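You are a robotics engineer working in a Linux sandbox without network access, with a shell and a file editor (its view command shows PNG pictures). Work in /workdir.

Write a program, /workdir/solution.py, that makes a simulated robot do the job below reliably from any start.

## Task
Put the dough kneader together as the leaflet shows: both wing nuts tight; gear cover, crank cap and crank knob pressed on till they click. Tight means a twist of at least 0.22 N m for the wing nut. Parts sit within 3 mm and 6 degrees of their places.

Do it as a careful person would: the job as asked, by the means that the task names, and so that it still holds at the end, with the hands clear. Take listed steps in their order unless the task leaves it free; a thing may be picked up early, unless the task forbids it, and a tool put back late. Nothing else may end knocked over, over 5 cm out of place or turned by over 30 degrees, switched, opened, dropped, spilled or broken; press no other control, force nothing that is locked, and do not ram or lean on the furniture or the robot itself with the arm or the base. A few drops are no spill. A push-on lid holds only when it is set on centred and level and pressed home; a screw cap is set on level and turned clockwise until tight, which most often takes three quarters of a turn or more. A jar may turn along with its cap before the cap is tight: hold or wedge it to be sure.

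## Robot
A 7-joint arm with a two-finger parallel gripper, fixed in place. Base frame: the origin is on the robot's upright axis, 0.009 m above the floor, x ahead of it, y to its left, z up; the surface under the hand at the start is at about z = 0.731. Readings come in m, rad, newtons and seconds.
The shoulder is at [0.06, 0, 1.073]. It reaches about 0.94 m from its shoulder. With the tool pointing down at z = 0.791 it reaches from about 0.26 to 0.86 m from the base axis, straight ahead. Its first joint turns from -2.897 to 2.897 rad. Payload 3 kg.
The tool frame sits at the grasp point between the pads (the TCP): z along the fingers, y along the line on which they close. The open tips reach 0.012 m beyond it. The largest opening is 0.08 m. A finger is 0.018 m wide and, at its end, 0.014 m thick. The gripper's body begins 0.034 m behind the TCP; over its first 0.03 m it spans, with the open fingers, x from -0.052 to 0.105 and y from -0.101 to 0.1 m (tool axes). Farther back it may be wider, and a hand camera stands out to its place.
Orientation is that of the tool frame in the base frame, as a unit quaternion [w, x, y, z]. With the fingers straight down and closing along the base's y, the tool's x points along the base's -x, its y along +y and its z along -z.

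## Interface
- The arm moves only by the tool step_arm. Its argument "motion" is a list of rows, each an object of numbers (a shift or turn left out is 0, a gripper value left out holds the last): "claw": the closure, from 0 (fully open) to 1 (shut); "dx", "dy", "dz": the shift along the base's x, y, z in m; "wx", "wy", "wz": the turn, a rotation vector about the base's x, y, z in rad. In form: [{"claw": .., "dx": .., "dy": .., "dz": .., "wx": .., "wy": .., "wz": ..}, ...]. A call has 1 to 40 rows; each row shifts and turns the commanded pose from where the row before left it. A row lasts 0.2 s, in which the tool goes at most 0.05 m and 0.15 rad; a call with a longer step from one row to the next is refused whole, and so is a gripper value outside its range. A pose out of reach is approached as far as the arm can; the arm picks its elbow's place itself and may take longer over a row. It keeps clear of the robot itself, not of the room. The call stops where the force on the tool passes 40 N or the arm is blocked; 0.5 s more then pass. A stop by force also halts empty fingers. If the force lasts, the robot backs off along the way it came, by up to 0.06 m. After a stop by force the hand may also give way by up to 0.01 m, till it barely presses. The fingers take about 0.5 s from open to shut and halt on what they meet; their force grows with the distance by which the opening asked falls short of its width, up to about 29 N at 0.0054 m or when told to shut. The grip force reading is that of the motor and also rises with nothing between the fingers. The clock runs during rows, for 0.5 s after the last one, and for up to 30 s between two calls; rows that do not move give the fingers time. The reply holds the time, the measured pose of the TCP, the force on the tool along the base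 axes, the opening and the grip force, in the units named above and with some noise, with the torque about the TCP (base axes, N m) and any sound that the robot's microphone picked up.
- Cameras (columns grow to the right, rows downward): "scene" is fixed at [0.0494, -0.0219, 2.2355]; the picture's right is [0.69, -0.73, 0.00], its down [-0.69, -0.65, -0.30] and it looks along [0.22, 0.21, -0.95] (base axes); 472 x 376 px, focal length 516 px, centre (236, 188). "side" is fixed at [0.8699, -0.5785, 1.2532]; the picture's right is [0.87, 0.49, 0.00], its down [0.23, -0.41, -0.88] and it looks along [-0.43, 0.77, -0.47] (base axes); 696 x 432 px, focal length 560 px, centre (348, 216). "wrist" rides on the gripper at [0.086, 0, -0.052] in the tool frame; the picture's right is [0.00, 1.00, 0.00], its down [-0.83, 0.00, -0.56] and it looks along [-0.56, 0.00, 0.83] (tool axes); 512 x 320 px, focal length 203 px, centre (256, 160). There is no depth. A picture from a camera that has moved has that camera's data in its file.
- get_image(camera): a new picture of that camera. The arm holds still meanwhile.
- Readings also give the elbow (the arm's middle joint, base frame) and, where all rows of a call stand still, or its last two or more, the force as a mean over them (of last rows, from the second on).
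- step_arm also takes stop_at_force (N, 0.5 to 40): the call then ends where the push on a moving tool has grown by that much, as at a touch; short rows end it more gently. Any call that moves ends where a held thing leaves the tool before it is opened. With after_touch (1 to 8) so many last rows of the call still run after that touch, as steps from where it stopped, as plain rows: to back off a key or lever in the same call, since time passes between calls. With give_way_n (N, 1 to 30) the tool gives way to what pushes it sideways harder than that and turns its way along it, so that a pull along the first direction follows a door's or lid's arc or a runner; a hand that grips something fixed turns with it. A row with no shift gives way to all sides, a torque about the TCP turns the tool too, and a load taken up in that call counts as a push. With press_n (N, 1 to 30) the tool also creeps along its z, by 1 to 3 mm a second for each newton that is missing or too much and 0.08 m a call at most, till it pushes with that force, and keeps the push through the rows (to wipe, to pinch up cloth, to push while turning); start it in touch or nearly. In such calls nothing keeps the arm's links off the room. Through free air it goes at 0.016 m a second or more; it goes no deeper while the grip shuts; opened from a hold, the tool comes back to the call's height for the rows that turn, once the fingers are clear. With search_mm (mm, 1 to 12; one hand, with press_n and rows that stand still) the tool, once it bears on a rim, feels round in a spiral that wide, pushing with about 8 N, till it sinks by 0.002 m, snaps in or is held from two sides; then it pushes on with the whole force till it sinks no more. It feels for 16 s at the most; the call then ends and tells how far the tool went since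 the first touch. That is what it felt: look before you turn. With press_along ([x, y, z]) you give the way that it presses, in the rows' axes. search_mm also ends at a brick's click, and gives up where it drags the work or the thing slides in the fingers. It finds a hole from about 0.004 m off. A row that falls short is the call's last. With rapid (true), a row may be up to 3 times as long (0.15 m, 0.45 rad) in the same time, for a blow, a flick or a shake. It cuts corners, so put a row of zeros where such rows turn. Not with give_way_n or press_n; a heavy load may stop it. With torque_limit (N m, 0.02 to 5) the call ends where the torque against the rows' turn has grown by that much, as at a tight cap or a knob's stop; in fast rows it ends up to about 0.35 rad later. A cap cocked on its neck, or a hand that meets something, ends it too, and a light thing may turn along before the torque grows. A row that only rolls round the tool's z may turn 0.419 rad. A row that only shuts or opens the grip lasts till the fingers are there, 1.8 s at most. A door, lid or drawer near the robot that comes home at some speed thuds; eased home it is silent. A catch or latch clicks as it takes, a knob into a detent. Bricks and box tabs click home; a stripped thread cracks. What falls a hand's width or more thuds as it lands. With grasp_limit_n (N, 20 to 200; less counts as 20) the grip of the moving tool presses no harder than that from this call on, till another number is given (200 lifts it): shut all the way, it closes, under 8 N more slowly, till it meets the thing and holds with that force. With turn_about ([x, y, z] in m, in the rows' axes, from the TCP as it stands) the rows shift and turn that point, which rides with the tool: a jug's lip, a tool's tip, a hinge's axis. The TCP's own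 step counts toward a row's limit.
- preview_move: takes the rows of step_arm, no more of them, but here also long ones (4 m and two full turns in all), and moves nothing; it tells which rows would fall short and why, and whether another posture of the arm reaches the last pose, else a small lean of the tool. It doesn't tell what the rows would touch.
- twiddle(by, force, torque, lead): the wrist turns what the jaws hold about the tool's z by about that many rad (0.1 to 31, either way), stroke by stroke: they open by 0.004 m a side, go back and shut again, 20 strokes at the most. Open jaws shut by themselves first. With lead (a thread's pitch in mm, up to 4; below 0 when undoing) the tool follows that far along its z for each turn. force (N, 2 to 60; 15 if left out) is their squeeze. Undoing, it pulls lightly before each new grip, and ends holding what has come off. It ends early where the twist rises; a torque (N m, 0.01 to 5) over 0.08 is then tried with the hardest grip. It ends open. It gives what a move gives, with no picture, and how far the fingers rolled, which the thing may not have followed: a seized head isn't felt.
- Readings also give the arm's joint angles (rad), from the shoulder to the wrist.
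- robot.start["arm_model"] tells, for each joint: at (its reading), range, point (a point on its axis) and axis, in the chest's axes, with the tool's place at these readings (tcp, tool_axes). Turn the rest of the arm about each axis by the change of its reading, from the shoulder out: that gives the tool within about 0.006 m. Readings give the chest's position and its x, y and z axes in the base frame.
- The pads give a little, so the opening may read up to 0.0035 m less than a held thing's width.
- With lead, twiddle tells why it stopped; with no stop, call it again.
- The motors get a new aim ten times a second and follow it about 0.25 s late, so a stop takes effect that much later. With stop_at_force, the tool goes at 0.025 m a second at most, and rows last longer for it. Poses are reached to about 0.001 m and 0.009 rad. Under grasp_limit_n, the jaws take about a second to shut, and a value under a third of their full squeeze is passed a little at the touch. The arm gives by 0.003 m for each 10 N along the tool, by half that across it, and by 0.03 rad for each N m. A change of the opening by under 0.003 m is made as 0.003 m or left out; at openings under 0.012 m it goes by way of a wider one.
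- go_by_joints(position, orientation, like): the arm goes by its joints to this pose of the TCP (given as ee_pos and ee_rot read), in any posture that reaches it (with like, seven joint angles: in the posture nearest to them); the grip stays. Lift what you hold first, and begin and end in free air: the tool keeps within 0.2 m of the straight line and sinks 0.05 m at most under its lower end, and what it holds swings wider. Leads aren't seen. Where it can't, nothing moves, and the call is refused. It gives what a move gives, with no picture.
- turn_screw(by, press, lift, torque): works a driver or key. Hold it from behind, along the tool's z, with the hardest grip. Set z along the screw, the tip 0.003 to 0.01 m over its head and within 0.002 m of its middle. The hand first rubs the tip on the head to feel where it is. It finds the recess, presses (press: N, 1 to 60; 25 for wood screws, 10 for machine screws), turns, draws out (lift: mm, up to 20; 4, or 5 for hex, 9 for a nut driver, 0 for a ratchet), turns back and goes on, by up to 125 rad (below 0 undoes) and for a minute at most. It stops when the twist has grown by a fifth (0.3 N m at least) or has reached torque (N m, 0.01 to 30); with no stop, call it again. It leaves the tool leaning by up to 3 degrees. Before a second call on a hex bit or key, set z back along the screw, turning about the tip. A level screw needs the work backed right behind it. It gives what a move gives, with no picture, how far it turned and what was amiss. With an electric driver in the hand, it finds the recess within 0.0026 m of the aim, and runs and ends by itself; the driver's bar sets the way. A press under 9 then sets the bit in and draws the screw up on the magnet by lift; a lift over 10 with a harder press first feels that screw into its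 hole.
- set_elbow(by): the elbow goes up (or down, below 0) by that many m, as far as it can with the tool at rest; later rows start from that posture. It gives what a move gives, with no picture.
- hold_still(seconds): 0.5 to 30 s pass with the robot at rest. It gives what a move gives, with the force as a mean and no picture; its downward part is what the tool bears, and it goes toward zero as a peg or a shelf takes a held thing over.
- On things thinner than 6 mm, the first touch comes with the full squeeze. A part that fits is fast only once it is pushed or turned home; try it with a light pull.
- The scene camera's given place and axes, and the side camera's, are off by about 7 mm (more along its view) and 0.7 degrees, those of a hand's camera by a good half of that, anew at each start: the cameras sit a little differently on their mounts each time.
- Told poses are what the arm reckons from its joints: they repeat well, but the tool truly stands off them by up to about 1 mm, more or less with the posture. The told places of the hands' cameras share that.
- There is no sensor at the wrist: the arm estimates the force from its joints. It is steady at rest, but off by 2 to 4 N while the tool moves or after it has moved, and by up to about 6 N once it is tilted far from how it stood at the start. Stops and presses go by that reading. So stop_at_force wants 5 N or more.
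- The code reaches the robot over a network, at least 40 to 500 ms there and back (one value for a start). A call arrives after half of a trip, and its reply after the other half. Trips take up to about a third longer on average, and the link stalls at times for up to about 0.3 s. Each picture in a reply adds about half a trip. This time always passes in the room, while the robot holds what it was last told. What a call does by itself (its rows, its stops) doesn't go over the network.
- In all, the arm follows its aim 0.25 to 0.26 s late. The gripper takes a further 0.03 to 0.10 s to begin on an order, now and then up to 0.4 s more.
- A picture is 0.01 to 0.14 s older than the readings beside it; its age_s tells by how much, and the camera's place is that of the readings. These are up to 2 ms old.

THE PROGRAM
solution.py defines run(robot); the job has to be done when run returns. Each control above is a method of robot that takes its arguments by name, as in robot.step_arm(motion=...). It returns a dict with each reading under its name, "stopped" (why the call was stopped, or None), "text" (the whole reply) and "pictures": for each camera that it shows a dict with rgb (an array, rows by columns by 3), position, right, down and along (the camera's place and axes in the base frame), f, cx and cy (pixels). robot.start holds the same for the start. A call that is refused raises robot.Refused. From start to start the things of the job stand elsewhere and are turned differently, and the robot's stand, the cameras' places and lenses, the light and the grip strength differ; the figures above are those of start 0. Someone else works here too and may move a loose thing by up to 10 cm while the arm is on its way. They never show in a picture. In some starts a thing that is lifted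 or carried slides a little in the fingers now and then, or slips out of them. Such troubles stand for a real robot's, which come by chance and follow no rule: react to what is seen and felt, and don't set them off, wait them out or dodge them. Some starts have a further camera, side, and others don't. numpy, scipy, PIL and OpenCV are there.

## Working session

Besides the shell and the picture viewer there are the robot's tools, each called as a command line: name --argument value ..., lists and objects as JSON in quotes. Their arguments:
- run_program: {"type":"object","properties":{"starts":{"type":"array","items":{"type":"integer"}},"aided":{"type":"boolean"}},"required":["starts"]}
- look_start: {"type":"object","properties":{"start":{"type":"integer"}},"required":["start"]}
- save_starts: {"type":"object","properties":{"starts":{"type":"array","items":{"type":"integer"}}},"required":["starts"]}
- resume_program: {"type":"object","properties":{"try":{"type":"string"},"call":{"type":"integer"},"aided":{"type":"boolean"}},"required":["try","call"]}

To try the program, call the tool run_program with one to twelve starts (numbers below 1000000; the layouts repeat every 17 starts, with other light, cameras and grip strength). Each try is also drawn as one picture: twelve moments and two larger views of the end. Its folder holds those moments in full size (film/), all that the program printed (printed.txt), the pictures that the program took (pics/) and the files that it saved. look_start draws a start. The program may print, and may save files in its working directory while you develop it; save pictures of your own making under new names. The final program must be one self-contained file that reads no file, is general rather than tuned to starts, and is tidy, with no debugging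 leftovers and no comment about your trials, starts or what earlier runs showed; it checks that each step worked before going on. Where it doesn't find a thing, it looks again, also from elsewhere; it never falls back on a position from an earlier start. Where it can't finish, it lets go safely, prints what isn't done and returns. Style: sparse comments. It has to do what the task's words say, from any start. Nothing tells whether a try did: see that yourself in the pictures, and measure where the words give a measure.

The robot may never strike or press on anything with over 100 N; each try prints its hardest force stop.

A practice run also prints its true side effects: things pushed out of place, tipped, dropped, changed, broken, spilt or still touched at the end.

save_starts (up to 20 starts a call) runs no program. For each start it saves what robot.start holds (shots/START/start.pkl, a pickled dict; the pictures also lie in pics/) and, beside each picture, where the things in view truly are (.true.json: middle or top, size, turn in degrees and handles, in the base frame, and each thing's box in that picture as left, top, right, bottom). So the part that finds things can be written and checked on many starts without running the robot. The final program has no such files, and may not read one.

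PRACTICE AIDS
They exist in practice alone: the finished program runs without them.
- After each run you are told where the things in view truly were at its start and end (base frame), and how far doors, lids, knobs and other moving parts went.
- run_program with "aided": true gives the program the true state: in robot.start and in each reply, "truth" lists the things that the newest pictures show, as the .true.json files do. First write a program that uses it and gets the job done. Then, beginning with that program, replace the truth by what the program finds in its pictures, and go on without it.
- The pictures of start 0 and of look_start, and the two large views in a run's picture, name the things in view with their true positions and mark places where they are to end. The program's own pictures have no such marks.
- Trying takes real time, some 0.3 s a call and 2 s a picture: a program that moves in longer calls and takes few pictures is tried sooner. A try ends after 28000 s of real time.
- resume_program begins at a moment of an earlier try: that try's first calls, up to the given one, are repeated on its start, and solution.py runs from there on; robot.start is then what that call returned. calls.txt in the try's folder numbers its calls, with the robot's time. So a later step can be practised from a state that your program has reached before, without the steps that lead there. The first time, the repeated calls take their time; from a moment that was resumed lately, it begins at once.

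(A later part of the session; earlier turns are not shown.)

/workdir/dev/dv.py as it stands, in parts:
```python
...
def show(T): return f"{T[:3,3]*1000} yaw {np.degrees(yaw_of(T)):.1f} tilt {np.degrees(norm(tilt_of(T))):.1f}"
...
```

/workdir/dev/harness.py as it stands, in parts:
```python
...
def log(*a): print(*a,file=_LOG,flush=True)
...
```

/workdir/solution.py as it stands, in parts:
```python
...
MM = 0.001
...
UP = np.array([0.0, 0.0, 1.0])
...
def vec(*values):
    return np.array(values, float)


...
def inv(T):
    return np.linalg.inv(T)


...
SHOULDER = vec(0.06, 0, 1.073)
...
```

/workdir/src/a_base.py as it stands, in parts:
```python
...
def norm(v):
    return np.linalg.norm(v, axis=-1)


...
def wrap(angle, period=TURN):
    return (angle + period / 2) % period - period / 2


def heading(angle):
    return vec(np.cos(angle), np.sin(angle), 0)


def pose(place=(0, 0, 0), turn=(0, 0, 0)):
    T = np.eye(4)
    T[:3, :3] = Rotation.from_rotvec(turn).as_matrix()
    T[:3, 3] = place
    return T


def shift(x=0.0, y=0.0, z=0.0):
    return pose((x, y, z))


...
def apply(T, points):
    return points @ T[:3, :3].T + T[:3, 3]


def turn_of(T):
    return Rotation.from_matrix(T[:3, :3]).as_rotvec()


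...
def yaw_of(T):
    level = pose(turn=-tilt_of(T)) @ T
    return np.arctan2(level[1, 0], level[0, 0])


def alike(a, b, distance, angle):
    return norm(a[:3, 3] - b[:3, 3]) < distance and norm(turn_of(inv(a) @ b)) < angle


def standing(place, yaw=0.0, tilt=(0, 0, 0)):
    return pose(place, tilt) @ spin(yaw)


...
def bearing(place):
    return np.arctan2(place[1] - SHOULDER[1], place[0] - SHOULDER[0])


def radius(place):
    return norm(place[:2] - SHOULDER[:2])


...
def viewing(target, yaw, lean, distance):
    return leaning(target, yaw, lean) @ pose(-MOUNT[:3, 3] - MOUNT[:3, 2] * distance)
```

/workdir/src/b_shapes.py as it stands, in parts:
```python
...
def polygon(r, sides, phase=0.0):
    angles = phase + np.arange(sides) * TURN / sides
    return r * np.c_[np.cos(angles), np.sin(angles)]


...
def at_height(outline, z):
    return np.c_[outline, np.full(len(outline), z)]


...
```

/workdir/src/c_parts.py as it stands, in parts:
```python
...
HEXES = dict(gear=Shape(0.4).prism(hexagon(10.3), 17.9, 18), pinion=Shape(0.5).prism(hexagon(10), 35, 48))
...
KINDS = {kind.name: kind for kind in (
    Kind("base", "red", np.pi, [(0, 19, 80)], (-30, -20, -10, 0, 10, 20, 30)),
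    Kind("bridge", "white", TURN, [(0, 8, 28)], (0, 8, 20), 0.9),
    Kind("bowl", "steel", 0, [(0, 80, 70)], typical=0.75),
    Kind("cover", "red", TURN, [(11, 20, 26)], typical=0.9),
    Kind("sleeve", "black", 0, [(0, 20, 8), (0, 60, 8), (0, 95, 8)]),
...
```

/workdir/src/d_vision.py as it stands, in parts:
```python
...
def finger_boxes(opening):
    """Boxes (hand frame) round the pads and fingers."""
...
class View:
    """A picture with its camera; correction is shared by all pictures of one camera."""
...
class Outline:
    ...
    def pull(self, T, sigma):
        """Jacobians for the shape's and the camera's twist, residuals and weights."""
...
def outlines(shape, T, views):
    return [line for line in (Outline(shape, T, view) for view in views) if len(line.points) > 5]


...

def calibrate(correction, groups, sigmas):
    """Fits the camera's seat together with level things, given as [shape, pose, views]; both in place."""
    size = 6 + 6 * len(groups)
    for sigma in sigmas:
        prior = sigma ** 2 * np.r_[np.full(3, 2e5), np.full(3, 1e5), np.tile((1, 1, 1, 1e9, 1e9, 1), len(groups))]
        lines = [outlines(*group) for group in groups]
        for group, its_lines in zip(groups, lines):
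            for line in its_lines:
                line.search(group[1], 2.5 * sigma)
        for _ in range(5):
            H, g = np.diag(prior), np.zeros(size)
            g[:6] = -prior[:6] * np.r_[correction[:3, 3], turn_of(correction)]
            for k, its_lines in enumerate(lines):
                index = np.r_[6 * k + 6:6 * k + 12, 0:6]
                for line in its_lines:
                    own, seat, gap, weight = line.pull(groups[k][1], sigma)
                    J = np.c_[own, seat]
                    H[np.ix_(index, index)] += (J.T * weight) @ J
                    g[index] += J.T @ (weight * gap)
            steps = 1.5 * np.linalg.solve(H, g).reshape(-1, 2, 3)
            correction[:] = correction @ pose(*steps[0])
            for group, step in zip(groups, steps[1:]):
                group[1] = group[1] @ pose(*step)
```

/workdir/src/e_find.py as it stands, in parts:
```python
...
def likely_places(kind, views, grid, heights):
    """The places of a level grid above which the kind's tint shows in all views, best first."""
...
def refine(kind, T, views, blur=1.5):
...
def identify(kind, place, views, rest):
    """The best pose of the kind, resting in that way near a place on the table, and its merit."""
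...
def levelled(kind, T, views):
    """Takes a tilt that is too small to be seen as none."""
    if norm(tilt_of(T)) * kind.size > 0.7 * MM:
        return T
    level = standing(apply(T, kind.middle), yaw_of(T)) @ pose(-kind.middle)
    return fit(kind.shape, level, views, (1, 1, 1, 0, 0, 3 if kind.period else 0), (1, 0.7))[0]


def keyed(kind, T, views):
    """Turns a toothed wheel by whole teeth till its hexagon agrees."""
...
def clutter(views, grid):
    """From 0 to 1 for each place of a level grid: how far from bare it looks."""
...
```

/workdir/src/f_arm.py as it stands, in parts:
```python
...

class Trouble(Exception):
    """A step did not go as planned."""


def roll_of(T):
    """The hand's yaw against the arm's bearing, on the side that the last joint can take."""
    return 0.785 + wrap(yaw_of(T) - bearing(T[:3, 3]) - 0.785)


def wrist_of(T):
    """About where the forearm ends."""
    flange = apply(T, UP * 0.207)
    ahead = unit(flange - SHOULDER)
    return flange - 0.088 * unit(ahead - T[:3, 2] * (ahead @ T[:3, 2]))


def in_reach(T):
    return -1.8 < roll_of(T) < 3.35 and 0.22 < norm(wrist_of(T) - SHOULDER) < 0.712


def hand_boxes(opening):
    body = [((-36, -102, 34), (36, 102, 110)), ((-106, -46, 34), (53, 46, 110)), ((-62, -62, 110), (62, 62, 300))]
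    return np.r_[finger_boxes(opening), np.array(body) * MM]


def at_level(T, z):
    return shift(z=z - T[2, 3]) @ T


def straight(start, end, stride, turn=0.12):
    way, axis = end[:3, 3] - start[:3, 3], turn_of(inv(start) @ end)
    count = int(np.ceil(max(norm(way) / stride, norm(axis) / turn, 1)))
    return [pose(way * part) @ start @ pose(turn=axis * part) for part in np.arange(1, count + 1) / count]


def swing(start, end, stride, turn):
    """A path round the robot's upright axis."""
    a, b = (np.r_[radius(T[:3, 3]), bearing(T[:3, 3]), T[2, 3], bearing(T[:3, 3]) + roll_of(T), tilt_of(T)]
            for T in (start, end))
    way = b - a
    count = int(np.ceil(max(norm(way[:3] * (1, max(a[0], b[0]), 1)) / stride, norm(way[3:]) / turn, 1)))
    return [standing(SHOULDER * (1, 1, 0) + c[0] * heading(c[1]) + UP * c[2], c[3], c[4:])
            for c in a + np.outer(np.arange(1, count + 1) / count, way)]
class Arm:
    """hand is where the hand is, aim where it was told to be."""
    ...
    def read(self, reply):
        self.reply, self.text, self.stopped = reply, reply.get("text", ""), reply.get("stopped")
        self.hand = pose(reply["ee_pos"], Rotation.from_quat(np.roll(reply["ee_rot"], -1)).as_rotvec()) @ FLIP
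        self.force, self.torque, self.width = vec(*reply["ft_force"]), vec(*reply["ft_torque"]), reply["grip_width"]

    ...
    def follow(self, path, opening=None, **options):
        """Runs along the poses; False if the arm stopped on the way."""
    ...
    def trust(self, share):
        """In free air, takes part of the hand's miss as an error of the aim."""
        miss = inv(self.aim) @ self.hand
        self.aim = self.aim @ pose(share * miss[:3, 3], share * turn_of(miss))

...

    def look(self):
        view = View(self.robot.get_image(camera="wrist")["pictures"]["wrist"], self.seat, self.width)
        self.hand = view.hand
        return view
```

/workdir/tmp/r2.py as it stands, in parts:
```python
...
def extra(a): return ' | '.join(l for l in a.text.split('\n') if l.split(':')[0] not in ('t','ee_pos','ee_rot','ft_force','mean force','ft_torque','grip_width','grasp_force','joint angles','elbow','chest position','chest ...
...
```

View /workdir/tmp/a.png

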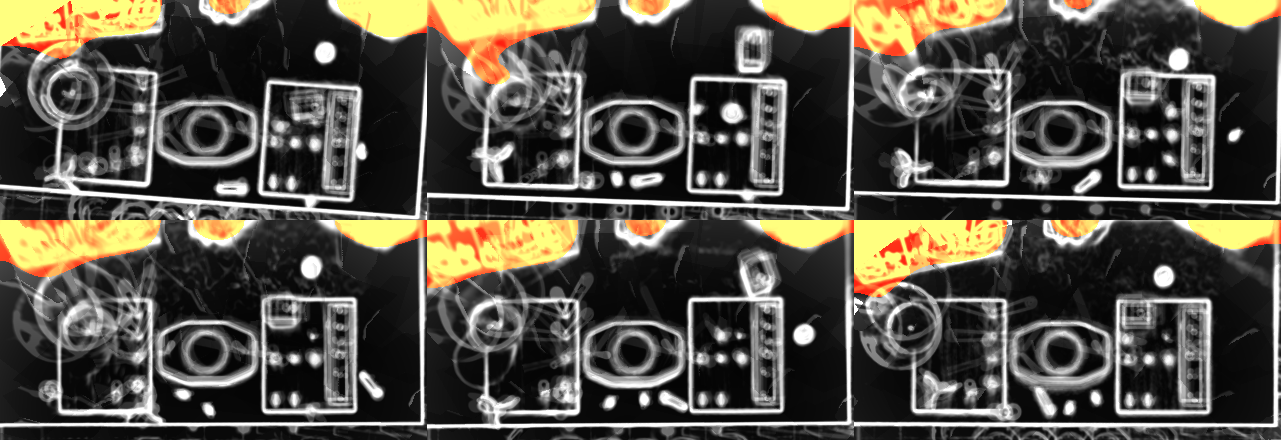

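```bash
cd /workdir && python3 - <<'E'
p='src/f_arm.py';s=open(p).read()
s=s.replace('''def in_reach(T):
    return -1.8 < roll_of(T) < 3.35 and 0.22 < norm(wrist_of(T) - SHOULDER) < 0.712
''','''def overreach(T):
    """How much too far, or below 0 too near, the hand is."""
    distance = norm(wrist_of(T) - SHOULDER)
    return distance - np.clip(distance, 0.22, 0.712)


def in_reach(T):
    return ROLLS[0] < roll_of(T) < ROLLS[1] and not overreach(T)


def reachable(T):
    """T, moved along the arm's bearing as far as need be."""
    for _ in range(8):
        if overreach(T):
            T = pose(-1.1 * overreach(T) * heading(bearing(T[:3, 3]))) @ T
    return T
''')
s=s.replace('''class Trouble(''','''ROLLS = (-1.65, 3.3)


class Trouble(''')
s=s.replace('''def hand_boxes(opening):
    body = [((-36, -102, 34), (36, 102, 110)), ((-106, -46, 34), (53, 46, 110)), ((-62, -62, 110), (62, 62, 300))]
    return np.r_[finger_boxes(opening), np.array(body) * MM]
''','''def hand_boxes(opening):
    return np.r_[finger_boxes(opening), BODY]


def lowest(T, boxes):
    return T[2, 3] + (boxes * T[2, :3]).min(1).sum(1).min()


def room(points, T, boxes):
    """The gap between the points and the boxes of a hand at T."""
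    local = apply(inv(T), points[norm(points[:, :2] - T[:2, 3]) < 0.3])
    local = local[((local > boxes[:, 0].min(0) - 0.04) & (local < boxes[:, 1].max(0) + 0.04)).all(1)]
    gaps = np.maximum(boxes[:, None, 0] - local, local - boxes[:, None, 1])
    return (norm(np.maximum(gaps, 0)) + np.minimum(gaps.max(2), 0)).min(initial=0.04)


def forearm_room(points, T):
    """About the gap between the points and a forearm that is stretched towards T."""
    way = wrist_of(T) - SHOULDER
    along = np.clip((points - SHOULDER) @ way / (way @ way), 0.5, 1)
    return norm(points - SHOULDER - np.outer(along, way)).min() - 0.075
''')
s=s.replace("ROLLS = (-1.65, 3.3)\n","""ROLLS = (-1.65, 3.3)
BODY = MM * np.array([((-36, -102, 34), (36, 102, 110)), ((-106, -46, 34), (53, 46, 110)),
                      ((-62, -62, 110), (62, 62, 300))])
""")
s=s.replace('''    def look(self):''','''    def raise_elbow(self):
        aside = (vec(*self.reply["elbow"]) - SHOULDER) @ heading(bearing(wrist_of(self.hand)) + np.pi / 2)
        if abs(aside) > 0.04:
            self.read(self.robot.set_elbow(by=0.3))
            log('   elbow', round(aside, 3), self.reply["joint angles"], show(inv(self.aim) @ self.hand), extra(self))
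            self.aim = self.hand

    def look(self):''')
open(p,'w').write(s)
E
cat > src/g_bench.py <<'E'


# ---------------------------------------------------------------- finding the things

SURE, LIKELY = 0.9, 0.7
SURVEY = ((0, .1), (-.2, .12), (-.42, .1), (-.48, -.1), (-.3, -.16), (-.12, -.16), (.06, -.16), (.24, -.16),
          (.45, -.15), (.52, .04), (.32, 0), (.16, .02), (.22, .27), (.42, .25))


class Thing:
    def __init__(self, kind):
        self.kind, self.T, self.merit = kind, None, 0
        self.fitted, self.not_at = False, []

    @property
    def middle(self):
        return apply(self.T, self.kind.middle)

    @property
    def cloud(self):
        return apply(self.T, self.kind.shape.cloud)

    @property
    def top(self):
        return vec(*self.middle[:2], self.cloud[:, 2].max())


def level_grid(frame, xs, ys, cell):
    x, y = np.meshgrid(np.arange(*xs, cell), np.arange(*ys, cell))
    return apply(frame, np.dstack([x, y, 0 * x])).astype(np.float32)


def overview(place, height=0.3):
    r = radius(place)
    out = r - np.clip(r - 0.05, 0.25, 0.61)
    return viewing(place, bearing(place), np.arctan2(out, height) - 0.597, np.hypot(out, height))


def thinned(points):
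    points = points[np.argsort(-points[:, 2])]
    cells = np.floor(points / (3 * MM, 3 * MM, 30 * MM)) @ (1e6, 1e2, 1)
    return points[np.unique(cells, return_index=True)[1]]


class Bench:
    """Knows where the things are and moves the hand between them."""

    def __init__(self, robot):
        self.arm = Arm(robot)
        self.things = [Thing(kind) for kind in KINDS.values()
                       for _ in range(2 if kind.name in ("sleeve", "nut", "washer") else 1)]
        self.base, self.held, self.hold = self.things[0], None, np.eye(4)
        self.felt = np.zeros((0, 3))
        self.table = self.grid = self.clutter = None

    def lying(self, *but):
        return [thing for thing in self.things if thing.T is not None and thing is not self.held and thing not in but]

    def obstacles(self, *but):
        return thinned(np.vstack([self.felt] + [thing.cloud for thing in self.lying(*but)]))

    def seeing(self, views, *things):
        """The views, told what may hide these things in them."""
        for view in views:
            view.covers = [(other.kind.shape, other.T) for other in self.lying(*things)]
            if self.held and self.held not in things:
                view.covers.append((self.held.kind.shape, view.hand @ self.hold))
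        return views

    def bulk(self, opening=None):
        """Boxes round the hand and what it holds."""
        boxes = np.r_[hand_boxes(self.arm.width), finger_boxes(opening or self.arm.width)]
        if self.held:
            load = apply(self.hold, self.held.kind.shape.cloud)
            boxes = np.r_[boxes, [(load.min(0), load.max(0))]]
        return boxes

    def travel(self, T, opening=None):
        """Goes up as far as need be, across and down to T."""
        arm, points, boxes = self.arm, self.obstacles(), self.bulk(opening)
        far = norm((T - arm.aim)[:2, 3]) > 0.12
        floor = points[:, 2].max() + 0.02 if far else self.table + 0.02
        for top in max(arm.aim[2, 3], T[2, 3]) + np.arange(0, 0.4, 0.01):
            ends = reachable(at_level(arm.aim, top)), reachable(at_level(T, top))
            if min(lowest(end, boxes) for end in ends) > floor and all(
                    room(points, hand, boxes) > 0.015 for hand in swing(*ends, 0.025, 0.2)):
                break
        stride, turn = (0.035, 0.13) if self.held else (0.06, 0.3)
        near = reachable(at_level(T, min(top, T[2, 3] + 0.04)))
        path = straight(arm.aim, ends[0], 0.03) + [ends[0]] + swing(*ends, stride, turn) + [ends[1]]
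        path += straight(ends[1], near, 0.025) + straight(near, T, 0.01) + [T] * 2
        done = arm.follow(list(map(reachable, path)), opening, rapid=not self.held)
        if not done:
            log('   travel stopped', extra(arm), show(inv(T) @ arm.hand), arm.reply['joint angles'])
        if not done and not alike(arm.hand, T, 0.01, 0.05):
            raise Trouble("the arm was stopped on its way")
        arm.trust(0.3)

    def look_from(self, T):
        """A picture from well above the things."""
        self.arm.follow(swing(self.arm.aim, T, 0.08, 0.33) + [T] * 3, 0.08, rapid=True)
        self.arm.raise_elbow()
        return self.arm.look()

    def circle(self, place):
        """Close pictures from three sides of a place."""
        arm, points, views = self.arm, self.obstacles(), []
        opening = None if self.held else 0.08
        rolls = (-1.2, 0, 1.2) if radius(place) > 0.81 else (-1.3, 0.8, 2.9)
        for roll in rolls[::1 if roll_of(arm.aim) < rolls[1] else -1]:
            for rise in np.arange(0.04, 0.3, 0.01):
                hand = reachable(standing(place + UP * rise, bearing(place) + roll))
                if room(points, hand, self.bulk(opening)) > 0.02 and hand[2, 3] > self.table + 0.07:
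                    break
            self.travel(hand, opening)
            views.append(arm.look())
        arm.raise_elbow()
        return views

    def search(self, thing, views, grid):
        """Puts the thing where the views most likely show it."""
        kind, best = thing.kind, (None, 0.3)
        self.seeing(views, thing)
        shunned = np.reshape(thing.not_at, (-1, 3))
        if kind.blob < 25 * MM:
            shunned = np.r_[shunned, self.grid[cv2.GaussianBlur(self.clutter, (0, 0), 15) > 0.62][::7]]
        for rests, tries in ((kind.rests[:1], slice(4)), (kind.rests[1:], slice(3)), (kind.rests[:1], slice(4, 30))):
            heights = np.mean([apply(rest, kind.spots)[:, 2] for rest in rests], 0) + kind.floors.mean()
            places = [place for place in likely_places(kind, views, grid, heights)
                      if (norm((shunned - place)[:, :2]) > 0.02).all()]
            for place in places[tries]:
                best = max([best] + [identify(kind, place, views, rest) for rest in rests], key=second)
                thing.T, thing.merit = best
                if thing.merit > SURE:
                    return

    def look_over(self, places):
        """Pictures from above of these places on the table."""
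        height = max(0.3, self.obstacles()[:, 2].max() - self.table + 0.15)
        self.arm.line(reachable(at_level(self.arm.aim, max(self.arm.aim[2, 3], self.table + height - 0.1))), 0.03)
        return [self.look_from(overview(place, height)) for place in places]

    def survey(self):
        """Finds the base, the seat of the camera and then all the parts."""
        arm, base = self.arm, self.base
        views = [View(picture, np.eye(4), 0.08 if name == "wrist" else None)
                 for name, picture in arm.robot.start["pictures"].items()]
        grid = level_grid(shift(z=0.74), (-0.3, 0.95), (-0.9, 0.9), 0.01)
        for place in likely_places(base.kind, views, grid, [0.02])[:3]:
            views = [self.look_from(viewing(place, bearing(place) + roll, lean, 0.36))
                     for roll, lean in ((-1.5, -0.1), (0, -0.2), (1.5, -0.1), (3, -0.3))]
            place = [*likely_places(base.kind, views, grid, [0.02]), place][0]
            base.T, base.merit = identify(base.kind, place, views, np.eye(4))
            log('base', show(base.T), base.merit)
            if base.merit > 0.5:
                break
        else:
            raise Trouble("the base is nowhere to be seen")
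        facing = bearing(place) - np.pi / 2
        base.T = standing(base.T[:3, 3], facing + wrap(yaw_of(base.T) - facing, np.pi))
        self.table = base.T[2, 3]
        views += self.look_over(apply(base.T, at_height(SURVEY, 0)))
        self.take_stock(views)
        for thing in self.things:
            if thing.merit < SURE:
                self.locate(thing)

    def take_stock(self, views):
        base = self.base
        base.T = calibrate(self.arm.seat, base.kind.shape, base.T, views)
        self.table = base.T[2, 3]
        self.grid = level_grid(base.T, (-0.62, 0.66), (-0.26, 0.4), 3 * MM)
        self.clutter = clutter(views, self.grid)
        for thing in self.things[1:]:
            self.search(thing, views, self.grid)
            log(thing.kind.name, thing.T is not None and show(inv(base.T) @ thing.T), '%.2f' % thing.merit)

    def examine(self, thing, views):
        """The thing's pose and merit in close views of the place where it should be."""
        kind = thing.kind
        self.seeing(views, thing)
        best = refine(kind, thing.T, views, 6)
        log('  closeup', kind.name, show(inv(thing.T) @ best[0]), '%.2f' % best[1])
        if best[1] < SURE or best[0][2, 2] < 0.99:
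            place = vec(*thing.middle[:2], max(self.table, thing.cloud[:, 2].min() - 8 * MM))
            best = max([best] + [identify(kind, place, views, rest) for rest in kind.rests], key=second)
            log('  rescan', kind.name, show(inv(self.base.T) @ best[0]), '%.2f' % best[1])
        T = levelled(kind, best[0], views)
        return keyed(kind, T, views) if kind.name in HEXES else T, best[1]

    def locate(self, thing):
        """Looks closely at a thing, and further and further round if it has gone."""
        last, misses = thing.T, 0
        for _ in range(8):
            if thing.T is not None:
                T, thing.merit = self.examine(thing, self.circle(thing.top))
                if thing.merit > LIKELY:
                    moved = norm(apply(T, thing.kind.middle) - thing.middle)
                    self.move(thing, T)
                    if moved < 0.012:
                        thing.not_at = []
                        return
                    continue
                if misses:
                    thing.not_at.append(thing.middle)
            misses += 1
            if misses == 1 and last is not None:
                places = vec(*last[:2, 3], self.table) + at_height(polygon(0.09, 4, bearing(last[:3, 3])), 0)
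            elif misses < 5:
                places = apply(self.base.T, at_height(SURVEY, 0) + 0.02 * misses * heading(2 * misses))
            else:
                break
            thing.T = None
            self.search(thing, self.look_over(places), self.grid)
            log('  searched', thing.kind.name, thing.T is not None and show(inv(self.base.T) @ thing.T), '%.2f' % thing.merit)
        raise Lost(f"the {thing.kind.name} is nowhere to be seen")

    def move(self, thing, T):
        """Notes a new pose; what is fitted moves with the base."""
        if thing is self.base:
            for part in self.things:
                if part.fitted:
                    part.T = T @ inv(thing.T) @ part.T
        thing.T = T
E
python3 - <<'E'
p='/workdir/src/d_vision.py';s=open(p).read()
s=s[:s.index('def calibrate(')]+'''def calibrate(correction, shape, T, views):
    """Fits the camera's seat, in place, together with the pose of a level thing."""
    for sigma in (8, 5, 3, 2, 1, 0.7, 0.7):
        prior = sigma ** 2 * np.r_[1, 1, 1, 1e9, 1e9, 1, np.full(3, 2e5), np.full(3, 1e5)]
        lines = outlines(shape, T, views)
        for line in lines:
            line.search(T, 2.5 * sigma)
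        for _ in range(5):
            H, g = np.diag(prior), -prior * np.r_[np.zeros(6), correction[:3, 3], turn_of(correction)]
            for line in lines:
                own, seat, gap, weight = line.pull(T, sigma)
                J = np.c_[own, seat]
                H, g = H + (J.T * weight) @ J, g + J.T @ (weight * gap)
            steps = 1.5 * np.linalg.solve(H, g).reshape(2, 2, 3)
            T, correction[:] = T @ pose(*steps[0]), correction @ pose(*steps[1])
    return standing(T[:3, 3], yaw_of(T))
'''
open(p,'w').write(s)
p='/workdir/src/f_arm.py';s=open(p).read()
s=s.replace('''    """A step did not go as planned."""
''','''    """A step did not go as planned."""


class Lost(Trouble):
    """Trying again will not help."""
''')
open(p,'w').write(s)
E
```

```text
(no output)
```

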